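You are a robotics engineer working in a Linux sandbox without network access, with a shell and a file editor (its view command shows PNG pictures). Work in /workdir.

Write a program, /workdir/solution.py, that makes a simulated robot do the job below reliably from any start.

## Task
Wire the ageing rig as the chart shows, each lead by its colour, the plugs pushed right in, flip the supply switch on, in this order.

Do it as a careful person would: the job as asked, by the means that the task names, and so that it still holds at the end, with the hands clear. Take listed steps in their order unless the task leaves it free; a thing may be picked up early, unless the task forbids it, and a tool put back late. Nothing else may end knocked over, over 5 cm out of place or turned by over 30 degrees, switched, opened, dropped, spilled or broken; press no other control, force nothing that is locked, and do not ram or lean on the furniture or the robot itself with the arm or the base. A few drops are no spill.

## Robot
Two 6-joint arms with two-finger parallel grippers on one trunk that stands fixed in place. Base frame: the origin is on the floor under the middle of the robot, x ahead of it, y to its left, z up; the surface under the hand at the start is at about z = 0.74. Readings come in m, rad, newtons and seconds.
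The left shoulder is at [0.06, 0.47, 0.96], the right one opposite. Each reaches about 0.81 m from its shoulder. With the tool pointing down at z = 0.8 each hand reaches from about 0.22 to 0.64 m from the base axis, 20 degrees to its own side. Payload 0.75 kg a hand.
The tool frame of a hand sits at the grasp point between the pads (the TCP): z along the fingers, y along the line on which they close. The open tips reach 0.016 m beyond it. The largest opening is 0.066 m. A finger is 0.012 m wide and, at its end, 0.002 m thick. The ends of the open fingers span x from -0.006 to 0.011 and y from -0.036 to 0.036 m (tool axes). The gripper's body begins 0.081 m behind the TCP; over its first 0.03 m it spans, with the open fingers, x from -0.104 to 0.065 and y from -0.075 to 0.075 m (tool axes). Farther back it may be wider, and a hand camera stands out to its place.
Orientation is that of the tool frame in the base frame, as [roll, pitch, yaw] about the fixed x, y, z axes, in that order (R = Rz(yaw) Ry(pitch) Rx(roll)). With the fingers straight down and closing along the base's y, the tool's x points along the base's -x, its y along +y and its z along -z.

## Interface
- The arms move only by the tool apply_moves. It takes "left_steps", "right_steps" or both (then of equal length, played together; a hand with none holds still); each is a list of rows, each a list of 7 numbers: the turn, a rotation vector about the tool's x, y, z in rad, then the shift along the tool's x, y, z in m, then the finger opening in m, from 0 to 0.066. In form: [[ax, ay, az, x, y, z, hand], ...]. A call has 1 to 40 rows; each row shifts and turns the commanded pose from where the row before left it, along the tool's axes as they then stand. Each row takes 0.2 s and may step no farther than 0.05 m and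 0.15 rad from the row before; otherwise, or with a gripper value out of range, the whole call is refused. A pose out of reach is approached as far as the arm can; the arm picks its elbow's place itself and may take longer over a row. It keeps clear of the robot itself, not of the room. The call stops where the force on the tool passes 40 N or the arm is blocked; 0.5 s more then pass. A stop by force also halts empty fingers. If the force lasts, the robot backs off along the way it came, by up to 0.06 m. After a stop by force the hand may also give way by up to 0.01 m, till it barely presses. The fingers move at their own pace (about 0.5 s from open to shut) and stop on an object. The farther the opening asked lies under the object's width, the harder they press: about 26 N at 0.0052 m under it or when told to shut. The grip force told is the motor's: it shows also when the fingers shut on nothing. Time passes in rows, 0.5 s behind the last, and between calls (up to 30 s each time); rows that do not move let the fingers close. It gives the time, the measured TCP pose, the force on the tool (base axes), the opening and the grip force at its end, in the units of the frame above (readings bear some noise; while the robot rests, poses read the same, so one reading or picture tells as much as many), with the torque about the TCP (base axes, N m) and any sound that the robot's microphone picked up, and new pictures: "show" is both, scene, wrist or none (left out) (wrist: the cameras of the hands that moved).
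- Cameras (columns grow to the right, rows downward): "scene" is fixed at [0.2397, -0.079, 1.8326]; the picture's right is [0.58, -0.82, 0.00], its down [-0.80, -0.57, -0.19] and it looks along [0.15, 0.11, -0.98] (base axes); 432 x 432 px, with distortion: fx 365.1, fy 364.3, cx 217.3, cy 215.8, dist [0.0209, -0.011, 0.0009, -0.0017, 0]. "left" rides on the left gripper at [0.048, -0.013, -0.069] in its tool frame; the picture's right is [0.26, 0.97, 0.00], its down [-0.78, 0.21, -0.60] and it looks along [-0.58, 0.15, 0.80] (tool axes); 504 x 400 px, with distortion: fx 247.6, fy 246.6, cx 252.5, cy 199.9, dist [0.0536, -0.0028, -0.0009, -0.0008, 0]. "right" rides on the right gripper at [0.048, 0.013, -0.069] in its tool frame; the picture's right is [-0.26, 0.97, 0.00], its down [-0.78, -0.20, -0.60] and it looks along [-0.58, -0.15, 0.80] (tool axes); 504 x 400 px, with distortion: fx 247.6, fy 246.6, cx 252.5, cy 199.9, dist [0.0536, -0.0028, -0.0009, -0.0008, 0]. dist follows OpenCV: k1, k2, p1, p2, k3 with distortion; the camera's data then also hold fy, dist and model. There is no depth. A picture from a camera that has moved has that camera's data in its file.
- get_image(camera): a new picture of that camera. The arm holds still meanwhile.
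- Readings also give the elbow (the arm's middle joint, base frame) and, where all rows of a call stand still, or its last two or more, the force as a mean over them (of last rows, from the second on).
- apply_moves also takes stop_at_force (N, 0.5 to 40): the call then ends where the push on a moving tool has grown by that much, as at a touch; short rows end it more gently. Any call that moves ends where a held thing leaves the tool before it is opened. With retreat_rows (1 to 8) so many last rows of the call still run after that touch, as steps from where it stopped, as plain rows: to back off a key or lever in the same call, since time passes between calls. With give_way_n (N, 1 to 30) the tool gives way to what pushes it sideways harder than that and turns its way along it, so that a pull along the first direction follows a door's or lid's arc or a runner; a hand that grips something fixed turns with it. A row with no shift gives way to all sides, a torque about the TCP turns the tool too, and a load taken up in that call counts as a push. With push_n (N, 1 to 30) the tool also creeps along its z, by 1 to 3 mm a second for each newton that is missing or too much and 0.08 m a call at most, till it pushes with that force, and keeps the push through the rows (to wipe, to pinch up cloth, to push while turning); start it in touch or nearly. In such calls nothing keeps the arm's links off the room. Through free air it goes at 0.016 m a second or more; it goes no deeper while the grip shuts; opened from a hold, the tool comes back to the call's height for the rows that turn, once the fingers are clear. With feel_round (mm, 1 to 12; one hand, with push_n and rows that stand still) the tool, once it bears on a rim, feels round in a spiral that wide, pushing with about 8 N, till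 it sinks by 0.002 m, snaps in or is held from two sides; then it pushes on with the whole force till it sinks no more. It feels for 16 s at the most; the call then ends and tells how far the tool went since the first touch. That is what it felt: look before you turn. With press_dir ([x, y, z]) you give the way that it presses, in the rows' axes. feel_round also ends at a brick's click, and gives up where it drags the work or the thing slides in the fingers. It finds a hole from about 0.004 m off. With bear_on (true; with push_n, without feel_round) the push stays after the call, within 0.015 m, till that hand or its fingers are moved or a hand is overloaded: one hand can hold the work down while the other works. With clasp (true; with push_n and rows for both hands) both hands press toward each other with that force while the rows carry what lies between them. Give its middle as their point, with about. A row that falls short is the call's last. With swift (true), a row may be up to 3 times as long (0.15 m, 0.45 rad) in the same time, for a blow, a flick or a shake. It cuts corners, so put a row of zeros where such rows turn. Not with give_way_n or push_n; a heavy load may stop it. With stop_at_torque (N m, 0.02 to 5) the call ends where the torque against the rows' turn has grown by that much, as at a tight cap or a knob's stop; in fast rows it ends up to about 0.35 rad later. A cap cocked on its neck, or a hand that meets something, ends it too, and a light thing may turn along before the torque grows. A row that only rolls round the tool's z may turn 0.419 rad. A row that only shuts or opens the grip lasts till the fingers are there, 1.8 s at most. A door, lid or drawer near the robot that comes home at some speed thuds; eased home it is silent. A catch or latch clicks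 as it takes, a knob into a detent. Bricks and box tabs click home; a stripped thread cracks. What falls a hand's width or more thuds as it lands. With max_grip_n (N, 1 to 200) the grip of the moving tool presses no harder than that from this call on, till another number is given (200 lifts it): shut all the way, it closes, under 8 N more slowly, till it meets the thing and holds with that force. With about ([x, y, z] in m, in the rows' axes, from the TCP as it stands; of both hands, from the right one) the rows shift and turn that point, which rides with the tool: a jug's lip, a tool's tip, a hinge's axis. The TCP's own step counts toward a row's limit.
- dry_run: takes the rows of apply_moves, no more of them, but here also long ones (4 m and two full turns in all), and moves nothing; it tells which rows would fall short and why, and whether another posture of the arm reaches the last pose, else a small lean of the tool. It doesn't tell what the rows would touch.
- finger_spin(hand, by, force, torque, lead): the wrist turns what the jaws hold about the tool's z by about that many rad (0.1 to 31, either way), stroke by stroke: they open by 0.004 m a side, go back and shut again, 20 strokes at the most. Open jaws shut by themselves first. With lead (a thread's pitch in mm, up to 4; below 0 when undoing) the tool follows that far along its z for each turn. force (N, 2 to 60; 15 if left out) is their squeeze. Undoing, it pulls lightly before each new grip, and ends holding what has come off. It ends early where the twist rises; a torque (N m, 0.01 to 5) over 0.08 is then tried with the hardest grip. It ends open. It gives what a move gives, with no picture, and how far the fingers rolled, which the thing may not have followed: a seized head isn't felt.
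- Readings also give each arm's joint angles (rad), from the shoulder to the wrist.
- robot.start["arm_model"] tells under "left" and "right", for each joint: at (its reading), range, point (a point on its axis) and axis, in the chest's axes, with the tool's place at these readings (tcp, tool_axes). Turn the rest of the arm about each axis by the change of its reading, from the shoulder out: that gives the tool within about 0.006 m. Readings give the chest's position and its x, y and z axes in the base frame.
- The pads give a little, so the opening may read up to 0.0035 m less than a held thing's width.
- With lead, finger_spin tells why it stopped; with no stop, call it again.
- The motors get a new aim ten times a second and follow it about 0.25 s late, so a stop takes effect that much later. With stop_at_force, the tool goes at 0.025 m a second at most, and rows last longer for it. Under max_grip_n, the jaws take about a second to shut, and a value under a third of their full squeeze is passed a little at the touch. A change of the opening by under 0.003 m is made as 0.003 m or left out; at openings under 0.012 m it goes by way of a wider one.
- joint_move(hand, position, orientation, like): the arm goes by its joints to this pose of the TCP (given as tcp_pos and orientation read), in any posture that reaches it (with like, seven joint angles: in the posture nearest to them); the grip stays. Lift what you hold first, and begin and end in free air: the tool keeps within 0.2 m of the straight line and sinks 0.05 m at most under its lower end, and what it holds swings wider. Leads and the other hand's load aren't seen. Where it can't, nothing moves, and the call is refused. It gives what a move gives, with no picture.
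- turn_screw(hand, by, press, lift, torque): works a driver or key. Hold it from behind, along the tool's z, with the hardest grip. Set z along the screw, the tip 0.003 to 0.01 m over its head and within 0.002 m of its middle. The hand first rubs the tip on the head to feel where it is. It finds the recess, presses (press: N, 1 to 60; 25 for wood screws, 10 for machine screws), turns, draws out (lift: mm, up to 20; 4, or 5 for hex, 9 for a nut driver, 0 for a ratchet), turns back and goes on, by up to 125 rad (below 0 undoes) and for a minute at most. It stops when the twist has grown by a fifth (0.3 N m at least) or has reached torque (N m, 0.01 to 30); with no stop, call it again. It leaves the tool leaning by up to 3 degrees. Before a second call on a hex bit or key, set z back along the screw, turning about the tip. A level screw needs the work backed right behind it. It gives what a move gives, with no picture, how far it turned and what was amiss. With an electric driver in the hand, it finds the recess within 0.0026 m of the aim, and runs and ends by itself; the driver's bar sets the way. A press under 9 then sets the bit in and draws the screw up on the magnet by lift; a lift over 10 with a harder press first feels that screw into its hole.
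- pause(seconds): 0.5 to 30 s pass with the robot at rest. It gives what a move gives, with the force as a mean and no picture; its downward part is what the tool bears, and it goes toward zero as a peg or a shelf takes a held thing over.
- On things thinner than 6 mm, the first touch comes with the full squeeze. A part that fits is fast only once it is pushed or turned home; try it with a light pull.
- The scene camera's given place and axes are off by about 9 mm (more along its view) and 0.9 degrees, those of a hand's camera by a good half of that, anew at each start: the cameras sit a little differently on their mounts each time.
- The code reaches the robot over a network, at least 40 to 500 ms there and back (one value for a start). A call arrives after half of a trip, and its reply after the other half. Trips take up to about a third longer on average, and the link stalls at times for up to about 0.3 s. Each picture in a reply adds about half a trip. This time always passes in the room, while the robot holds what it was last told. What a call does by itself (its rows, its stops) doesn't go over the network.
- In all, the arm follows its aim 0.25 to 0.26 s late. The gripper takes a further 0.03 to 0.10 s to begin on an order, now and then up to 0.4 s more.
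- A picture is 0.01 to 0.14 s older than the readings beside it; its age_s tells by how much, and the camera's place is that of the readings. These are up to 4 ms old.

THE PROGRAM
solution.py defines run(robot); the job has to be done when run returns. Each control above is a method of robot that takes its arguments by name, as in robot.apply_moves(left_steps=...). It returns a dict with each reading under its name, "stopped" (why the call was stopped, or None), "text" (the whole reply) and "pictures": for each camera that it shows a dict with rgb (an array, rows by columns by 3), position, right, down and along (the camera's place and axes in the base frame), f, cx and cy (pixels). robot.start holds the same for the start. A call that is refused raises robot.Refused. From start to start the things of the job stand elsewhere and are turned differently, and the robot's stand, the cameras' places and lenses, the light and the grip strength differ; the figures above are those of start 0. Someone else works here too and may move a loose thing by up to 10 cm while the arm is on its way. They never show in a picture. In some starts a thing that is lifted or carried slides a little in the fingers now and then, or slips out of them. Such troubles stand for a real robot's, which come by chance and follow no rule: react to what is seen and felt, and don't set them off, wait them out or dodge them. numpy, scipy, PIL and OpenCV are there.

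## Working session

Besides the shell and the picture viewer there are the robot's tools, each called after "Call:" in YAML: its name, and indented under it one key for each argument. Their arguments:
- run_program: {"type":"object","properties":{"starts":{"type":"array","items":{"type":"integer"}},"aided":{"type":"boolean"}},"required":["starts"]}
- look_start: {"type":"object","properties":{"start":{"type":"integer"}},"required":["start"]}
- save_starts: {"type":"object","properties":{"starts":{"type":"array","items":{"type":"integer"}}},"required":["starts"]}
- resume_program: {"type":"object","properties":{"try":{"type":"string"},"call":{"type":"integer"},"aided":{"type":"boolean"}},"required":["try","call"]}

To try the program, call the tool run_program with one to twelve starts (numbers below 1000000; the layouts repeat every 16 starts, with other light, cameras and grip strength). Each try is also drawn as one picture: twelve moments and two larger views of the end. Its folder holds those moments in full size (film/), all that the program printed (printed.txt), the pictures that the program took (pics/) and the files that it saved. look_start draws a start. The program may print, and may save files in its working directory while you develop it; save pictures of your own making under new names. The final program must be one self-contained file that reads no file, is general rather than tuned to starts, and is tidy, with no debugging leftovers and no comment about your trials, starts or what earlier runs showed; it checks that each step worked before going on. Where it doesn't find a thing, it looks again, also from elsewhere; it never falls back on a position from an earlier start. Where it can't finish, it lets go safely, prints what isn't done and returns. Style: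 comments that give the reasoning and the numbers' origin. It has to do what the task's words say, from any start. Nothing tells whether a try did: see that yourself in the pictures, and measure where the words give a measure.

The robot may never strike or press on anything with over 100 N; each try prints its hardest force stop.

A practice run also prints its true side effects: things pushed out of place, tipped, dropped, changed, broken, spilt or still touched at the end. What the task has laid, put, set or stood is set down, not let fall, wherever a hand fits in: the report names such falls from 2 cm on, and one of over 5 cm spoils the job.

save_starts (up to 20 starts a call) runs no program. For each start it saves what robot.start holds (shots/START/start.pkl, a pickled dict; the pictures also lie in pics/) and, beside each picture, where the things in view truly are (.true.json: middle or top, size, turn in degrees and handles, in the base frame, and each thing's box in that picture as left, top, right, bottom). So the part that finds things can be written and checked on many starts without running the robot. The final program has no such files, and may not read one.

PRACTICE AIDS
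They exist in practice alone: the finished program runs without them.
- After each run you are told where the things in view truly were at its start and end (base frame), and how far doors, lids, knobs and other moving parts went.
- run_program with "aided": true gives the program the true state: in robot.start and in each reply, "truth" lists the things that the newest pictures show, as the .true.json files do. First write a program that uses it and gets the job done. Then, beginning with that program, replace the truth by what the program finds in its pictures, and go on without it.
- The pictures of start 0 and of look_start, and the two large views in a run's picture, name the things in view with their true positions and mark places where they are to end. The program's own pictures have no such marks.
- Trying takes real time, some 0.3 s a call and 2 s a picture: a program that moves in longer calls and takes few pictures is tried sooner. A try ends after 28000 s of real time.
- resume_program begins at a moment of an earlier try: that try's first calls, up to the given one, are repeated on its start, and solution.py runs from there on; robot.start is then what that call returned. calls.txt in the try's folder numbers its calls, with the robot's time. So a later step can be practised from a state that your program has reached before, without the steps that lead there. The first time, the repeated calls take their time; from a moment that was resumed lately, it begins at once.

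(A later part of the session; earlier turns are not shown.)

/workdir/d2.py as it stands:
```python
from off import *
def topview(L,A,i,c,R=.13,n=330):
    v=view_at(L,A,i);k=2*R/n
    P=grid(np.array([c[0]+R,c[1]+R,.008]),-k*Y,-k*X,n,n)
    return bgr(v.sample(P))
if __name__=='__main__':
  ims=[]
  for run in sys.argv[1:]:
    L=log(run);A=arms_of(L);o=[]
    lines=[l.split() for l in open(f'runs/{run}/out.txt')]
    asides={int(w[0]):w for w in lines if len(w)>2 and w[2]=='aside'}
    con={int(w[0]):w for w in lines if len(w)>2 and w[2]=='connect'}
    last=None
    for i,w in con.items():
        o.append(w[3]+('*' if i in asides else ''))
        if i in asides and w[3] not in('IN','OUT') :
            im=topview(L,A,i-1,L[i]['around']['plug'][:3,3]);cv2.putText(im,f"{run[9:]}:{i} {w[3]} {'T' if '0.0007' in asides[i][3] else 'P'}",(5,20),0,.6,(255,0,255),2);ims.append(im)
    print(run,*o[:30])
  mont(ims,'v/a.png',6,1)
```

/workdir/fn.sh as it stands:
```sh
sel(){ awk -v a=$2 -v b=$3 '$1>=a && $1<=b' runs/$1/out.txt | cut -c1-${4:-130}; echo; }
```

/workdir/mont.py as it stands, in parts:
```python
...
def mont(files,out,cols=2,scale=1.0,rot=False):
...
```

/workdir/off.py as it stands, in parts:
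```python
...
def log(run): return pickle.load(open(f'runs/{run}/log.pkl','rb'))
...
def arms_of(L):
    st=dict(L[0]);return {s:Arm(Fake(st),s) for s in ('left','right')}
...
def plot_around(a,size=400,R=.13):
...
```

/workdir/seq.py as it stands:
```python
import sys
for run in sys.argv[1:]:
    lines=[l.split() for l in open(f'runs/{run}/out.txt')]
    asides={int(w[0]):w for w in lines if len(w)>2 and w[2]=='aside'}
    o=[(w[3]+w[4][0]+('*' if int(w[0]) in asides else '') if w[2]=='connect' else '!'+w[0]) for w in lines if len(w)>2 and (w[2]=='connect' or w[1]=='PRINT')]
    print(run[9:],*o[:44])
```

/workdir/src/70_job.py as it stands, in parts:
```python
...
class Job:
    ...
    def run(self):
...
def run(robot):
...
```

Call:
run_program:
  starts: [41,39,48,50,54,55,56,57,58,59,61,62]
  aided: true

```text
start 41: the program ran to its end; ended at 576 s after 309 calls; force stops 0; side effects: none; picture: runs/012_start41/film.png
truly, at the start (base frame, m): white lead middle [0.297, 0.273, 0.743]; white plug middle [0.425, 0.261, 0.746], turned -113.0 degrees; white plug middle [0.393, 0.187, 0.746], turned -113.0 degrees; red lead middle [0.358, -0.231, 0.743]; red plug middle [0.471, -0.17, 0.746], turned -79.0 degrees; red plug middle [0.485, -0.248, 0.746], turned -79.0 degrees; yellow lead middle [0.302, 0.006, 0.744]; yellow plug middle [0.39, 0.098, 0.746], turned -62.0 degrees; yellow plug middle [0.43, 0.028, 0.746], turned -64.0 degrees; blue lead middle [0.27, -0.045, 0.743]; blue plug middle [0.398, -0.036, 0.747], turned -105.0 degrees; blue plug middle [0.378, -0.114, 0.746], turned -105.0 degrees; green lead middle [0.31, -0.382, 0.743]; green plug middle [0.399, -0.289, 0.746], turned -62.0 degrees; green plug middle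 [0.437, -0.36, 0.746], turned -62.0 degrees; supply switch middle [0.574, 0.248, 0.818], slid to 0.0 (shut 0.0, open 0.016)
truly, at the end (base frame, m): white lead middle [0.398, 0.17, 0.757]; white plug middle [0.517, 0.24, 0.776], turned -90.0 degrees; white plug middle [0.517, 0.105, 0.776], turned -90.0 degrees; red lead middle [0.443, -0.117, 0.759]; red plug middle [0.516, 0.05, 0.776], turned -86.0 degrees; red plug middle [0.517, -0.247, 0.775], turned -90.0 degrees; yellow lead middle [0.417, -0.108, 0.758]; yellow plug middle [0.516, 0.009, 0.775], turned -91.0 degrees; yellow plug middle [0.516, -0.19, 0.776], turned -94.0 degrees; blue lead middle [0.44, -0.196, 0.763]; blue plug middle [0.517, -0.034, 0.776], turned -88.0 degrees; blue plug middle [0.517, -0.359, 0.776], turned -90.0 degrees; green lead middle [0.417, -0.202, 0.756]; green plug middle [0.517, -0.075, 0.776], turned -90.0 degrees; green plug middle [0.517, -0.303, 0.776], turned -90.0 degrees; supply switch middle [0.574, 0.232, 0.818], slid to 0.016 (shut 0.0, open 0.016)
truly, parts that move: supply switch slides from 0 (shut) to 16 (open) mm: 0 at the start, 0 to 16 on the way, 16 at the end; brown kit box right front ear turns from 90 (shut) to 0 (open) degrees: -0 at the start, -0 to -0 on the way, -0 at the end; brown kit box right side turns from 90 (shut) to 0 (open) degrees: -0 at the start, -0 to -0 on the way, -0 at the end; brown kit box right back ear turns from 90 (shut) to 0 (open) degrees: 0 at the start, 0 to 0 on the way, 0 at the end; brown kit box front wall turns from 90 (shut) to 0 (open) degrees: -0 at the start, -0 to -0 on the way, -0 at the end
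yellow lead to A: the plug isn't where it was seen
All five leads are in as the chart shows, and the supply is on.

start 39: the program ran to its end; ended at 720 s after 409 calls; force stops 0; side effects: none; picture: runs/012_start39/film.png
truly, at the start (base frame, m): white lead middle [0.31, 0.088, 0.743]; white plug middle [0.42, 0.158, 0.747], turned -72.0 degrees; white plug middle [0.437, 0.074, 0.746], turned -80.0 degrees; red lead middle [0.265, -0.211, 0.743]; red plug middle [0.367, -0.134, 0.746], turned -71.0 degrees; red plug middle [0.393, -0.209, 0.746], turned -71.0 degrees; yellow lead middle [0.343, 0.087, 0.745]; yellow plug middle [0.472, 0.114, 0.746], turned -99.0 degrees; yellow plug middle [0.456, 0.031, 0.746], turned -92.0 degrees; blue lead middle [0.343, -0.037, 0.743]; blue plug middle [0.471, -0.051, 0.746], turned -114.0 degrees; blue plug middle [0.437, -0.124, 0.746], turned -114.0 degrees; green lead middle [0.345, -0.278, 0.743]; green plug middle [0.481, -0.262, 0.746], turned -118.0 degrees; green plug middle [0.443, -0.332, 0.746], turned -118.0 degrees; supply switch middle [0.574, 0.248, 0.818], slid to 0.0 (shut 0.0, open 0.016)
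truly, at the end (base frame, m): white lead middle [0.398, 0.171, 0.757]; white plug middle [0.517, 0.24, 0.776], turned -90.0 degrees; white plug middle [0.517, 0.105, 0.776], turned -90.0 degrees; red lead middle [0.422, -0.099, 0.759]; red plug middle [0.517, 0.051, 0.775], turned -89.0 degrees; red plug middle [0.517, -0.247, 0.776], turned -90.0 degrees; yellow lead middle [0.404, -0.089, 0.755]; yellow plug middle [0.516, 0.01, 0.776], turned -92.0 degrees; yellow plug middle [0.517, -0.191, 0.776], turned -90.0 degrees; blue lead middle [0.43, -0.193, 0.762]; blue plug middle [0.516, -0.034, 0.776], turned -87.0 degrees; blue plug middle [0.517, -0.359, 0.776], turned -90.0 degrees; green lead middle [0.41, -0.204, 0.757]; green plug middle [0.516, -0.076, 0.775], turned -88.0 degrees; green plug middle [0.516, -0.303, 0.776], turned -90.0 degrees; supply switch middle [0.574, 0.232, 0.818], slid to 0.016 (shut 0.0, open 0.016)
truly, parts that move: supply switch slides from 0 (shut) to 16 (open) mm: 0 at the start, 0 to 16 on the way, 16 at the end; brown kit box right back ear turns from 90 (shut) to 0 (open) degrees: 0 at the start, 0 to 0 on the way, 0 at the end; brown kit box right front ear turns from 90 (shut) to 0 (open) degrees: -0 at the start, -0 to -0 on the way, -0 at the end
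yellow lead to A: a move fell short (stopped in row 5 (right hand): the held thing left the tool; the commanded pose is now the measured one)
All five leads are in as the chart shows, and the supply is on.

start 48: the program ran to its end; ended at 1217 s after 317 calls; force stops 0; side effects: none; picture: runs/012_start48/film.png
truly, at the start (base frame, m): white lead middle [0.354, 0.272, 0.743]; white plug middle [0.468, 0.338, 0.746], turned -78.0 degrees; white plug middle [0.479, 0.26, 0.746], turned -77.0 degrees; red lead middle [0.335, -0.207, 0.743]; red plug middle [0.442, -0.137, 0.746], turned -75.0 degrees; red plug middle [0.463, -0.214, 0.746], turned -75.0 degrees; yellow lead middle [0.342, 0.197, 0.744]; yellow plug middle [0.466, 0.213, 0.746], turned -101.0 degrees; yellow plug middle [0.459, 0.143, 0.746], turned -99.0 degrees; blue lead middle [0.264, -0.003, 0.743]; blue plug middle [0.373, 0.065, 0.746], turned -76.0 degrees; blue plug middle [0.393, -0.013, 0.746], turned -76.0 degrees; green lead middle [0.329, -0.349, 0.743]; green plug middle [0.449, -0.303, 0.746], turned -87.0 degrees; green plug middle [0.453, -0.383, 0.746], turned -87.0 degrees; supply switch middle [0.574, 0.248, 0.818], slid to 0.0 (shut 0.0, open 0.016)
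truly, at the end (base frame, m): white lead middle [0.407, 0.139, 0.758]; white plug middle [0.517, 0.24, 0.776], turned -90.0 degrees; white plug middle [0.517, 0.105, 0.776], turned -90.0 degrees; red lead middle [0.42, -0.1, 0.76]; red plug middle [0.516, 0.05, 0.776], turned -86.0 degrees; red plug middle [0.516, -0.247, 0.775], turned -90.0 degrees; yellow lead middle [0.385, 0.112, 0.75]; yellow plug middle [0.477, 0.219, 0.747], turned -77.0 degrees; yellow plug middle [0.517, 0.009, 0.776], turned -91.0 degrees; blue lead middle [0.429, -0.197, 0.763]; blue plug middle [0.517, -0.033, 0.777], turned -90.0 degrees; blue plug middle [0.517, -0.359, 0.776], turned -90.0 degrees; green lead middle [0.407, -0.187, 0.755]; green plug middle [0.517, -0.075, 0.776], turned -90.0 degrees; green plug middle [0.517, -0.303, 0.776], turned -90.0 degrees; supply switch middle [0.574, 0.248, 0.818], slid to 0.0 (shut 0.0, open 0.016)
truly, parts that move: supply switch slides from 0 (shut) to 16 (open) mm: 0 at the start, 0 to 0 on the way, 0 at the end
yellow lead to A: no free grip on the plug or its cable is within reach
yellow lead to A: no free grip on the plug or its cable is within reach
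blue lead to 3: the plug isn't where it was seen
yellow lead to A: no free grip on the plug or its cable is within reach
yellow lead to A: no free grip on the plug or its cable is within reach
yellow lead to A: no free grip on the plug or its cable is within reach
yellow lead to A: no free grip on the plug or its cable is within reach
yellow lead to A: no free grip on the plug or its cable is within reach
yellow lead to A: no free grip on the plug or its cable is within reach
yellow lead to A: no free grip on the plug or its cable is within reach
yellow lead to A: no free grip on the plug or its cable is within reach
yellow lead to A: no free grip on the plug or its cable is within reach
yellow lead to A: no free grip on the plug or its cable is within reach
yellow lead to A: no free grip on the plug or its cable is within reach
yellow lead to A: no free grip on the plug or its cable is within reach
yellow lead to A: no free grip on the plug or its cable is within reach
yellow lead to A: no free grip on the plug or its cable is within reach
yellow lead to A: no free grip on the plug or its cable is within reach
yellow lead to A: no free grip on the plug or its cable is within reach
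yellow lead to A: no free grip on the plug or its cable is within reach
Not finished: dev time cap. Sockets not wired: A. The supply is not switched on.

start 50: the program ran to its end; ended at 686 s after 382 calls; force stops 0; side effects: none; picture: runs/012_start50/film.png
truly, at the start (base frame, m): white lead middle [0.349, 0.276, 0.743]; white plug middle [0.464, 0.333, 0.746], turned -82.0 degrees; white plug middle [0.475, 0.253, 0.746], turned -82.0 degrees; red lead middle [0.39, -0.162, 0.743]; red plug middle [0.485, -0.067, 0.746], turned -88.0 degrees; red plug middle [0.488, -0.147, 0.746], turned -88.0 degrees; yellow lead middle [0.331, 0.149, 0.743]; yellow plug middle [0.457, 0.126, 0.746], turned -118.0 degrees; yellow plug middle [0.419, 0.056, 0.746], turned -118.0 degrees; blue lead middle [0.265, -0.092, 0.743]; blue plug middle [0.359, -0.004, 0.746], turned -65.0 degrees; blue plug middle [0.393, -0.076, 0.746], turned -65.0 degrees; green lead middle [0.288, -0.22, 0.743]; green plug middle [0.414, -0.197, 0.747], turned -98.0 degrees; green plug middle [0.403, -0.276, 0.746], turned -98.0 degrees; supply switch middle [0.574, 0.248, 0.818], slid to 0.0 (shut 0.0, open 0.016)
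truly, at the end (base frame, m): white lead middle [0.398, 0.17, 0.757]; white plug middle [0.517, 0.24, 0.776], turned -90.0 degrees; white plug middle [0.517, 0.105, 0.776], turned -90.0 degrees; red lead middle [0.43, -0.117, 0.759]; red plug middle [0.516, 0.05, 0.776], turned -86.0 degrees; red plug middle [0.517, -0.247, 0.775], turned -90.0 degrees; yellow lead middle [0.404, -0.097, 0.755]; yellow plug middle [0.517, 0.008, 0.776], turned -88.0 degrees; yellow plug middle [0.517, -0.191, 0.776], turned -90.0 degrees; blue lead middle [0.432, -0.189, 0.762]; blue plug middle [0.517, -0.033, 0.776], turned -90.0 degrees; blue plug middle [0.516, -0.359, 0.777], turned -90.0 degrees; green lead middle [0.407, -0.189, 0.757]; green plug middle [0.517, -0.075, 0.776], turned -90.0 degrees; green plug middle [0.517, -0.303, 0.776], turned -90.0 degrees; supply switch middle [0.574, 0.232, 0.818], slid to 0.016 (shut 0.0, open 0.016)
truly, parts that move: supply switch slides from 0 (shut) to 16 (open) mm: 0 at the start, 0 to 16 on the way, 16 at the end; brown kit box right front ear turns from 90 (shut) to 0 (open) degrees: -0 at the start, -0 to -0 on the way, -0 at the end; brown kit box right side turns from 90 (shut) to 0 (open) degrees: -0 at the start, -0 to -0 on the way, -0 at the end; brown kit box right back ear turns from 90 (shut) to 0 (open) degrees: 0 at the start, 0 to 0 on the way, 0 at the end
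green lead to 4: the plug isn't where it was seen
blue lead to D: no free grip on the plug or its cable is within reach
All five leads are in as the chart shows, and the supply is on.

start 54: the program ran to its end; ended at 796 s after 463 calls; force stops 0; side effects: none; picture: runs/012_start54/film.png
truly, at the start (base frame, m): white lead middle [0.358, 0.306, 0.743]; white plug middle [0.486, 0.314, 0.746], turned -105.0 degrees; white plug middle [0.466, 0.236, 0.746], turned -105.0 degrees; red lead middle [0.267, -0.182, 0.744]; red plug middle [0.396, -0.177, 0.747], turned -105.0 degrees; red plug middle [0.373, -0.254, 0.747], turned -105.0 degrees; yellow lead middle [0.288, 0.047, 0.743]; yellow plug middle [0.404, 0.1, 0.746], turned -84.0 degrees; yellow plug middle [0.413, 0.021, 0.746], turned -84.0 degrees; blue lead middle [0.316, -0.123, 0.744]; blue plug middle [0.414, -0.04, 0.746], turned -68.0 degrees; blue plug middle [0.445, -0.114, 0.746], turned -68.0 degrees; green lead middle [0.361, -0.279, 0.743]; green plug middle [0.484, -0.241, 0.746], turned -91.0 degrees; green plug middle [0.482, -0.321, 0.746], turned -91.0 degrees; supply switch middle [0.574, 0.248, 0.818], slid to 0.0 (shut 0.0, open 0.016)
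truly, at the end (base frame, m): white lead middle [0.398, 0.17, 0.757]; white plug middle [0.517, 0.24, 0.776], turned -90.0 degrees; white plug middle [0.517, 0.105, 0.776], turned -90.0 degrees; red lead middle [0.421, -0.1, 0.762]; red plug middle [0.517, 0.051, 0.776], turned -90.0 degrees; red plug middle [0.517, -0.247, 0.776], turned -90.0 degrees; yellow lead middle [0.403, -0.094, 0.756]; yellow plug middle [0.516, 0.008, 0.776], turned -87.0 degrees; yellow plug middle [0.516, -0.19, 0.776], turned -92.0 degrees; blue lead middle [0.431, -0.196, 0.764]; blue plug middle [0.516, -0.033, 0.776], turned -89.0 degrees; blue plug middle [0.517, -0.359, 0.776], turned -91.0 degrees; green lead middle [0.408, -0.179, 0.757]; green plug middle [0.517, -0.075, 0.777], turned -89.0 degrees; green plug middle [0.517, -0.303, 0.776], turned -90.0 degrees; supply switch middle [0.574, 0.232, 0.818], slid to 0.016 (shut 0.0, open 0.016)
truly, parts that move: supply switch slides from 0 (shut) to 16 (open) mm: 0 at the start, 0 to 16 on the way, 16 at the end; brown kit box right front ear turns from 90 (shut) to 0 (open) degrees: -0 at the start, -0 to -0 on the way, -0 at the end; brown kit box right back ear turns from 90 (shut) to 0 (open) degrees: 0 at the start, 0 to 0 on the way, 0 at the end; brown kit box right side turns from 90 (shut) to 0 (open) degrees: -0 at the start, -0 to -0 on the way, -0 at the end
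red lead to 1: the plug isn't where it was seen
red lead to 1: no free grip on the plug or its cable is within reach
red lead to 1: no free grip on the plug or its cable is within reach
green lead to 4: the plug isn't in socket 4
green lead to 4: the plug isn't where it was seen
red lead to 1: no free grip on the plug or its cable is within reach
red lead to 1: no free grip on the plug or its cable is within reach
All five leads are in as the chart shows, and the supply is on.

start 55: the program ran to its end; ended at 770 s after 362 calls; force stops 0; side effects: none; picture: runs/012_start55/film.png
truly, at the start (base frame, m): white lead middle [0.31, 0.088, 0.743]; white plug middle [0.42, 0.158, 0.747], turned -72.0 degrees; white plug middle [0.437, 0.074, 0.746], turned -80.0 degrees; red lead middle [0.265, -0.211, 0.743]; red plug middle [0.367, -0.134, 0.746], turned -71.0 degrees; red plug middle [0.393, -0.209, 0.746], turned -71.0 degrees; yellow lead middle [0.343, 0.087, 0.745]; yellow plug middle [0.472, 0.114, 0.746], turned -99.0 degrees; yellow plug middle [0.456, 0.031, 0.746], turned -92.0 degrees; blue lead middle [0.343, -0.037, 0.743]; blue plug middle [0.471, -0.051, 0.746], turned -114.0 degrees; blue plug middle [0.437, -0.124, 0.746], turned -114.0 degrees; green lead middle [0.345, -0.278, 0.743]; green plug middle [0.481, -0.262, 0.746], turned -118.0 degrees; green plug middle [0.443, -0.332, 0.746], turned -118.0 degrees; supply switch middle [0.574, 0.248, 0.818], slid to 0.0 (shut 0.0, open 0.016)
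truly, at the end (base frame, m): white lead middle [0.398, 0.171, 0.757]; white plug middle [0.517, 0.24, 0.776], turned -90.0 degrees; white plug middle [0.517, 0.105, 0.776], turned -91.0 degrees; red lead middle [0.422, -0.098, 0.759]; red plug middle [0.517, 0.051, 0.776], turned -90.0 degrees; red plug middle [0.516, -0.247, 0.777], turned -91.0 degrees; yellow lead middle [0.404, -0.089, 0.755]; yellow plug middle [0.516, 0.01, 0.776], turned -92.0 degrees; yellow plug middle [0.517, -0.191, 0.776], turned -90.0 degrees; blue lead middle [0.43, -0.193, 0.763]; blue plug middle [0.517, -0.033, 0.776], turned -89.0 degrees; blue plug middle [0.517, -0.359, 0.776], turned -90.0 degrees; green lead middle [0.41, -0.205, 0.757]; green plug middle [0.516, -0.076, 0.775], turned -88.0 degrees; green plug middle [0.516, -0.303, 0.776], turned -90.0 degrees; supply switch middle [0.574, 0.232, 0.818], slid to 0.016 (shut 0.0, open 0.016)
truly, parts that move: supply switch slides from 0 (shut) to 16 (open) mm: 0 at the start, 0 to 16 on the way, 16 at the end; brown kit box right front ear turns from 90 (shut) to 0 (open) degrees: -0 at the start, -0 to -0 on the way, -0 at the end; brown kit box right side turns from 90 (shut) to 0 (open) degrees: -0 at the start, -0 to -0 on the way, -0 at the end; brown kit box right back ear turns from 90 (shut) to 0 (open) degrees: 0 at the start, 0 to 0 on the way, 0 at the end
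All five leads are in as the chart shows, and the supply is on.

start 56: the program ran to its end; ended at 591 s after 342 calls; force stops 0; side effects: none; picture: runs/012_start56/film.png
truly, at the start (base frame, m): white lead middle [0.32, 0.144, 0.743]; white plug middle [0.415, 0.23, 0.746], turned -66.0 degrees; white plug middle [0.448, 0.157, 0.746], turned -66.0 degrees; red lead middle [0.286, -0.133, 0.743]; red plug middle [0.425, -0.125, 0.746], turned -99.0 degrees; red plug middle [0.386, -0.16, 0.746], turned -78.0 degrees; yellow lead middle [0.318, 0.103, 0.743]; yellow plug middle [0.447, 0.101, 0.746], turned -109.0 degrees; yellow plug middle [0.42, 0.025, 0.746], turned -109.0 degrees; blue lead middle [0.357, -0.018, 0.743]; blue plug middle [0.486, -0.023, 0.746], turned -110.0 degrees; blue plug middle [0.458, -0.098, 0.746], turned -112.0 degrees; green lead middle [0.265, -0.271, 0.743]; green plug middle [0.39, -0.3, 0.746], turned -121.0 degrees; green plug middle [0.349, -0.369, 0.746], turned -121.0 degrees; supply switch middle [0.574, 0.248, 0.818], slid to 0.0 (shut 0.0, open 0.016)
truly, at the end (base frame, m): white lead middle [0.446, 0.105, 0.764]; white plug middle [0.517, 0.24, 0.776], turned -89.0 degrees; white plug middle [0.516, 0.105, 0.775], turned -89.0 degrees; red lead middle [0.43, -0.116, 0.762]; red plug middle [0.516, 0.049, 0.776], turned -85.0 degrees; red plug middle [0.517, -0.247, 0.776], turned -90.0 degrees; yellow lead middle [0.405, -0.083, 0.754]; yellow plug middle [0.516, 0.009, 0.775], turned -90.0 degrees; yellow plug middle [0.517, -0.191, 0.775], turned -91.0 degrees; blue lead middle [0.43, -0.188, 0.766]; blue plug middle [0.517, -0.033, 0.776], turned -90.0 degrees; blue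 plug middle [0.517, -0.359, 0.776], turned -92.0 degrees; green lead middle [0.408, -0.183, 0.756]; green plug middle [0.517, -0.075, 0.776], turned -89.0 degrees; green plug middle [0.517, -0.303, 0.776], turned -90.0 degrees; supply switch middle [0.574, 0.232, 0.818], slid to 0.016 (shut 0.0, open 0.016)
truly, parts that move: supply switch slides from 0 (shut) to 16 (open) mm: 0 at the start, 0 to 16 on the way, 16 at the end
yellow lead to 2: the plug isn't where it was seen
All five leads are in as the chart shows, and the supply is on.

start 57: the program ran to its end; ended at 664 s after 348 calls; force stops 0; side effects: none; picture: runs/012_start57/film.png
truly, at the start (base frame, m): white lead middle [0.297, 0.273, 0.743]; white plug middle [0.425, 0.261, 0.746], turned -114.0 degrees; white plug middle [0.393, 0.187, 0.746], turned -114.0 degrees; red lead middle [0.358, -0.231, 0.743]; red plug middle [0.471, -0.17, 0.746], turned -79.0 degrees; red plug middle [0.485, -0.248, 0.746], turned -79.0 degrees; yellow lead middle [0.302, 0.006, 0.744]; yellow plug middle [0.39, 0.098, 0.746], turned -62.0 degrees; yellow plug middle [0.43, 0.028, 0.746], turned -64.0 degrees; blue lead middle [0.27, -0.045, 0.743]; blue plug middle [0.398, -0.037, 0.747], turned -105.0 degrees; blue plug middle [0.378, -0.114, 0.746], turned -105.0 degrees; green lead middle [0.31, -0.382, 0.743]; green plug middle [0.399, -0.289, 0.746], turned -62.0 degrees; green plug middle [0.437, -0.36, 0.746], turned -62.0 degrees; supply switch middle [0.574, 0.248, 0.818], slid to 0.0 (shut 0.0, open 0.016)
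truly, at the end (base frame, m): white lead middle [0.398, 0.169, 0.757]; white plug middle [0.517, 0.24, 0.776], turned -89.0 degrees; white plug middle [0.517, 0.105, 0.776], turned -90.0 degrees; red lead middle [0.435, -0.113, 0.759]; red plug middle [0.517, 0.05, 0.776], turned -88.0 degrees; red plug middle [0.517, -0.247, 0.776], turned -90.0 degrees; yellow lead middle [0.419, -0.113, 0.76]; yellow plug middle [0.516, 0.009, 0.776], turned -91.0 degrees; yellow plug middle [0.517, -0.191, 0.776], turned -92.0 degrees; blue lead middle [0.439, -0.192, 0.763]; blue plug middle [0.517, -0.033, 0.776], turned -89.0 degrees; blue plug middle [0.517, -0.359, 0.776], turned -91.0 degrees; green lead middle [0.409, -0.182, 0.753]; green plug middle [0.517, -0.075, 0.776], turned -90.0 degrees; green plug middle [0.517, -0.303, 0.775], turned -90.0 degrees; supply switch middle [0.574, 0.232, 0.818], slid to 0.016 (shut 0.0, open 0.016)
truly, parts that move: supply switch slides from 0 (shut) to 16 (open) mm: 0 at the start, 0 to 16 on the way, 16 at the end; brown kit box right front ear turns from 90 (shut) to 0 (open) degrees: -0 at the start, -0 to -0 on the way, -0 at the end; brown kit box right side turns from 90 (shut) to 0 (open) degrees: -0 at the start, -0 to -0 on the way, -0 at the end; brown kit box front wall turns from 90 (shut) to 0 (open) degrees: -0 at the start, -0 to -0 on the way, -0 at the end
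yellow lead to A: the plug isn't where it was seen
yellow lead to 2: the plug isn't where it was seen
All five leads are in as the chart shows, and the supply is on.

start 58: the program ran to its end; ended at 575 s after 355 calls; force stops 1, the hardest at 40 N; side effects: none; picture: runs/012_start58/film.png
truly, at the start (base frame, m): white lead middle [0.288, 0.175, 0.743]; white plug middle [0.387, 0.257, 0.746], turned -68.0 degrees; white plug middle [0.416, 0.183, 0.746], turned -68.0 degrees; red lead middle [0.318, -0.242, 0.743]; red plug middle [0.419, -0.162, 0.746], turned -70.0 degrees; red plug middle [0.447, -0.238, 0.746], turned -70.0 degrees; yellow lead middle [0.307, 0.02, 0.744]; yellow plug middle [0.415, 0.1, 0.746], turned -66.0 degrees; yellow plug middle [0.429, 0.022, 0.746], turned -68.0 degrees; blue lead middle [0.283, -0.071, 0.744]; blue plug middle [0.397, -0.04, 0.747], turned -101.0 degrees; blue plug middle [0.412, -0.118, 0.746], turned -95.0 degrees; green lead middle [0.297, -0.383, 0.743]; green plug middle [0.413, -0.327, 0.746], turned -83.0 degrees; green plug middle [0.423, -0.407, 0.746], turned -83.0 degrees; supply switch middle [0.574, 0.248, 0.818], slid to 0.0 (shut 0.0, open 0.016)
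truly, at the end (base frame, m): white lead middle [0.398, 0.17, 0.757]; white plug middle [0.517, 0.24, 0.776], turned -90.0 degrees; white plug middle [0.517, 0.105, 0.776], turned -90.0 degrees; red lead middle [0.422, -0.099, 0.757]; red plug middle [0.517, 0.051, 0.776], turned -90.0 degrees; red plug middle [0.516, -0.247, 0.776], turned -90.0 degrees; yellow lead middle [0.453, -0.144, 0.764]; yellow plug middle [0.516, 0.007, 0.776], turned -85.0 degrees; yellow plug middle [0.517, -0.191, 0.776], turned -90.0 degrees; blue lead middle [0.452, -0.184, 0.77]; blue plug middle [0.517, -0.033, 0.776], turned -90.0 degrees; blue plug middle [0.517, -0.358, 0.776], turned 88.0 degrees; green lead middle [0.407, -0.191, 0.76]; green plug middle [0.516, -0.075, 0.776], turned -90.0 degrees; green plug middle [0.517, -0.303, 0.776], turned -90.0 degrees; supply switch middle [0.574, 0.232, 0.818], slid to 0.016 (shut 0.0, open 0.016)
truly, parts that move: supply switch slides from 0 (shut) to 16 (open) mm: 0 at the start, 0 to 16 on the way, 16 at the end; brown kit box right front ear turns from 90 (shut) to 0 (open) degrees: -0 at the start, -0 to -0 on the way, -0 at the end
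All five leads are in as the chart shows, and the supply is on.

start 59: the program ran to its end; ended at 639 s after 334 calls; force stops 0; side effects: none; picture: runs/012_start59/film.png
truly, at the start (base frame, m): white lead middle [0.28, 0.216, 0.743]; white plug middle [0.406, 0.244, 0.746], turned -95.0 degrees; white plug middle [0.398, 0.164, 0.746], turned -95.0 degrees; red lead middle [0.268, -0.156, 0.744]; red plug middle [0.394, -0.135, 0.746], turned -97.0 degrees; red plug middle [0.383, -0.214, 0.746], turned -99.0 degrees; yellow lead middle [0.309, 0.05, 0.743]; yellow plug middle [0.422, 0.111, 0.746], turned -80.0 degrees; yellow plug middle [0.436, 0.032, 0.746], turned -80.0 degrees; blue lead middle [0.346, -0.132, 0.743]; blue plug middle [0.463, -0.076, 0.746], turned -83.0 degrees; blue plug middle [0.473, -0.156, 0.746], turned -83.0 degrees; green lead middle [0.305, -0.386, 0.743]; green plug middle [0.4, -0.299, 0.746], turned -66.0 degrees; green plug middle [0.433, -0.372, 0.746], turned -66.0 degrees; supply switch middle [0.574, 0.248, 0.818], slid to 0.0 (shut 0.0, open 0.016)
truly, at the end (base frame, m): white lead middle [0.398, 0.175, 0.757]; white plug middle [0.517, 0.24, 0.776], turned -90.0 degrees; white plug middle [0.517, 0.105, 0.776], turned -90.0 degrees; red lead middle [0.421, -0.1, 0.758]; red plug middle [0.516, 0.05, 0.776], turned -86.0 degrees; red plug middle [0.517, -0.247, 0.776], turned -90.0 degrees; yellow lead middle [0.404, -0.099, 0.755]; yellow plug middle [0.517, 0.008, 0.775], turned -89.0 degrees; yellow plug middle [0.517, -0.191, 0.776], turned -90.0 degrees; blue lead middle [0.431, -0.195, 0.76]; blue plug middle [0.517, -0.033, 0.775], turned -90.0 degrees; blue plug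 middle [0.517, -0.359, 0.776], turned -89.0 degrees; green lead middle [0.431, -0.191, 0.761]; green plug middle [0.517, -0.303, 0.776], turned -90.0 degrees; green plug middle [0.516, -0.075, 0.775], turned -90.0 degrees; supply switch middle [0.574, 0.232, 0.818], slid to 0.016 (shut 0.0, open 0.016)
truly, parts that move: supply switch slides from 0 (shut) to 16 (open) mm: 0 at the start, 0 to 16 on the way, 16 at the end
red lead to B: the plug doesn't sit right in the fingers
All five leads are in as the chart shows, and the supply is on.

start 61: the program ran to its end; ended at 577 s after 335 calls; force stops 0; side effects: none; picture: runs/012_start61/film.png
truly, at the start (base frame, m): white lead middle [0.331, 0.109, 0.743]; white plug middle [0.45, 0.155, 0.746], turned -87.0 degrees; white plug middle [0.455, 0.075, 0.746], turned -87.0 degrees; red lead middle [0.364, -0.221, 0.743]; red plug middle [0.485, -0.18, 0.746], turned -86.0 degrees; red plug middle [0.486, -0.259, 0.746], turned -90.0 degrees; yellow lead middle [0.293, 0.081, 0.744]; yellow plug middle [0.418, 0.109, 0.746], turned -93.0 degrees; yellow plug middle [0.411, 0.03, 0.746], turned -96.0 degrees; blue lead middle [0.345, -0.129, 0.743]; blue plug middle [0.452, -0.057, 0.746], turned -71.0 degrees; blue plug middle [0.474, -0.134, 0.746], turned -78.0 degrees; green lead middle [0.364, -0.416, 0.743]; green plug middle [0.465, -0.336, 0.746], turned -69.0 degrees; green plug middle [0.493, -0.411, 0.746], turned -69.0 degrees; supply switch middle [0.574, 0.248, 0.818], slid to 0.0 (shut 0.0, open 0.016)
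truly, at the end (base frame, m): white lead middle [0.398, 0.17, 0.757]; white plug middle [0.517, 0.24, 0.776], turned -90.0 degrees; white plug middle [0.517, 0.105, 0.776], turned -90.0 degrees; red lead middle [0.42, -0.103, 0.761]; red plug middle [0.516, 0.05, 0.776], turned -86.0 degrees; red plug middle [0.516, -0.247, 0.775], turned -90.0 degrees; yellow lead middle [0.404, -0.097, 0.755]; yellow plug middle [0.517, 0.009, 0.776], turned -91.0 degrees; yellow plug middle [0.517, -0.191, 0.776], turned -90.0 degrees; blue lead middle [0.43, -0.194, 0.763]; blue plug middle [0.516, -0.033, 0.775], turned -89.0 degrees; blue plug middle [0.517, -0.359, 0.776], turned -89.0 degrees; green lead middle [0.407, -0.191, 0.756]; green plug middle [0.517, -0.075, 0.776], turned -90.0 degrees; green plug middle [0.516, -0.303, 0.775], turned -90.0 degrees; supply switch middle [0.574, 0.232, 0.818], slid to 0.016 (shut 0.0, open 0.016)
truly, parts that move: supply switch slides from 0 (shut) to 16 (open) mm: 0 at the start, 0 to 16 on the way, 16 at the end
green lead to C: the plug isn't where it was seen
All five leads are in as the chart shows, and the supply is on.

start 62: the program ran to its end; ended at 1006 s after 465 calls; force stops 1, the hardest at 40 N; side effects: none; picture: runs/012_start62/film.png
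truly, at the start (base frame, m): white lead middle [0.338, 0.246, 0.743]; white plug middle [0.466, 0.235, 0.746], turned -113.0 degrees; white plug middle [0.435, 0.161, 0.746], turned -113.0 degrees; red lead middle [0.319, -0.239, 0.743]; red plug middle [0.415, -0.154, 0.746], turned -66.0 degrees; red plug middle [0.448, -0.227, 0.746], turned -66.0 degrees; yellow lead middle [0.348, 0.053, 0.743]; yellow plug middle [0.471, 0.089, 0.746], turned -92.0 degrees; yellow plug middle [0.468, 0.009, 0.746], turned -92.0 degrees; blue lead middle [0.268, 0.009, 0.744]; blue plug middle [0.384, 0.065, 0.746], turned -82.0 degrees; blue plug middle [0.395, -0.015, 0.746], turned -82.0 degrees; green lead middle [0.348, -0.414, 0.743]; green plug middle [0.455, -0.342, 0.746], turned -74.0 degrees; green plug middle [0.477, -0.419, 0.746], turned -74.0 degrees; supply switch middle [0.574, 0.248, 0.818], slid to 0.0 (shut 0.0, open 0.016)
truly, at the end (base frame, m): white lead middle [0.398, 0.176, 0.756]; white plug middle [0.517, 0.24, 0.776], turned -90.0 degrees; white plug middle [0.517, 0.105, 0.776], turned -90.0 degrees; red lead middle [0.427, -0.109, 0.761]; red plug middle [0.517, 0.051, 0.777], turned -89.0 degrees; red plug middle [0.517, -0.247, 0.775], turned -90.0 degrees; yellow lead middle [0.406, -0.086, 0.76]; yellow plug middle [0.517, 0.009, 0.776], turned -90.0 degrees; yellow plug middle [0.517, -0.191, 0.776], turned -90.0 degrees; blue lead middle [0.44, -0.177, 0.765]; blue plug middle [0.517, -0.033, 0.776], turned -90.0 degrees; blue plug middle [0.517, -0.359, 0.776], turned -90.0 degrees; green lead middle [0.409, -0.178, 0.753]; green plug middle [0.517, -0.075, 0.776], turned -90.0 degrees; green plug middle [0.516, -0.302, 0.775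], turned -92.0 degrees; supply switch middle [0.574, 0.232, 0.818], slid to 0.016 (shut 0.0, open 0.016)
truly, parts that move: supply switch slides from 0 (shut) to 16 (open) mm: 0 at the start, 0 to 16 on the way, 16 at the end; brown kit box right front ear turns from 90 (shut) to 0 (open) degrees: -0 at the start, -0 to -0 on the way, -0 at the end; brown kit box right back ear turns from 90 (shut) to 0 (open) degrees: 0 at the start, 0 to 0 on the way, 0 at the end; brown kit box right side turns from 90 (shut) to 0 (open) degrees: -0 at the start, -0 to -0 on the way, -0 at the end
blue lead to 3: the plug isn't where it was seen
red lead to 1: a move fell short (out of reach)
red lead to 1: no free grip on the plug or its cable is within reach
red lead to 1: the plug isn't where it was seen
red lead to 1: the plug isn't where it was seen
red lead to 1: no free grip on the plug or its cable is within reach
All five leads are in as the chart shows, and the supply is on.
```

```bash
cd /workdir; python seq.py $(cd runs; ls -d 012*); . ./fn.sh; sel 012_start48 0 150 420 | grep "loose\|order\|connect\|aside\|PRINT" | head -22
cat > d15.py <<'E'
from d2 import *
ims=[]
for arg in sys.argv[1:]:
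    if 'start' in arg: run=arg;L=log(run);A=arms_of(L);continue
    i=int(arg);a=L[i]['around']
    ims+= [topview(L,A,i,a['plug'][:3,3],.13,330),plot_around(a,330,.13)];cv2.putText(ims[-2],f"{run[9:]}:{i}",(5,20),0,.6,(255,0,255),2)
mont(ims,'v/a.png',6,1)
E
```

```text
39 OUTl INl Al* Ar !106 Ar* Ar 1r* 1r 3r 4r Br Cr 2l Dr !408
41 INl OUTl Br 3r 4r Cr Dr !206 Ar 2l 1r !308
48 INl OUTl Br 4r Cr Dr 2l 1r Al !233 Al !236 !240 3r Al !268 Al !271 Al !274 Al !277 Al !280 Al !283 Al !286 Al !289 Al !292 Al !295 Al !298 Al !301 Al !304 Al !307 Al !310
50 INl OUTl Cr 3r Al* Ar 1r 2l* 2r !237 4r* 4r Dr !279 Br Dr !381
54 INl OUTl 3r 4r Br* Br Cr Al* Ar !233 1r !236 2l 1r* 1l !282 !291 Dr !347 4r* 4r 1r !389 1l !393 1r* 1l !462
55 OUTl INl Al* Ar 1r* 1r 3r 4r Br Cr 2l Dr !361
56 INl OUTl 3r Br Ar !161 2l 4r Cr Dr* Dr* Dr 1r !341
57 INl OUTl Br 3r 4r Cr Dr* Dr* Dr !233 Ar !270 2l 1r !347
58 INl OUTl Br 3r Ar 2l 1r 4r Cr Dr* Dr !354
59 OUTl INl Br !97 Br Ar 2l* 2l 1r 3r Cr 4r Dr !333
61 OUTl INl Br 3r 4r !155 Cr Ar 2l 1r* 1r* 1r Dr !334
62 OUTl INl Br 4r Cr Dr !178 3r 1r !214 Ar 2l 1r !269 1r* !287 1r* !305 1r* 1l !324 1r* 1l* 1l !464
16 t42 loose {'red': [], 'yellow': [(1.48, array([-0.063,  0.109]), -10), (1.45, array([-0.07 ,  0.038]), -9)], 'green': [], 'blue': [(1.4, array([-0.137, -0.117]), 14), (1.37, array([-0.156, -0.039]), 14)], 'white': [(1.62, array([-0.048,  0.156]), 13), (1.6, array([-0.06 ,  0.234]), 14)]}
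31 t82 loose {'red': [(1.54, array([-0.066, -0.319]), 15), (1.53, array([-0.088, -0.242]), 16)], 'yellow': [(1.48, array([-0.063,  0.109]), -10), (1.45, array([-0.07 ,  0.038]), -9)], 'green': [(1.53, array([-0.08 , -0.408]), 3), (1.42, array([-0.076, -0.488]), 2)], 'blue': [(1.41, array([-0.137, -0.117]), 14), (1.37, array([-0.156, -0.039]), 14)], 'white': [(1.62, array([-0.048,  0.156]), 13), (1.6, array([-0.06 ,  
31 t82 order IN OUT B 4 C D 1 3 A 2
35 t92 connect IN left [-0.05   0.156  0.007] 12.3103 1 0.024 10
55 t126 order OUT B 4 C D 1 3 A 2
58 t135 connect OUT left [-0.062  0.232  0.007] 36.9125 1 0.024 11
79 t170 order B 4 C D 1 3 A 2
83 t180 connect B right [-0.066 -0.319  0.007] 15.5671 1 0.024 13
103 t214 order 4 C D 1 3 A 2
106 t221 connect 4 right [-0.081 -0.408  0.007] 3.2389 1 0.024 12
128 t257 order C D 1 3 A 2
131 t266 connect C right [-0.085 -0.477  0.007] -52.1504 1 0.024 12
```

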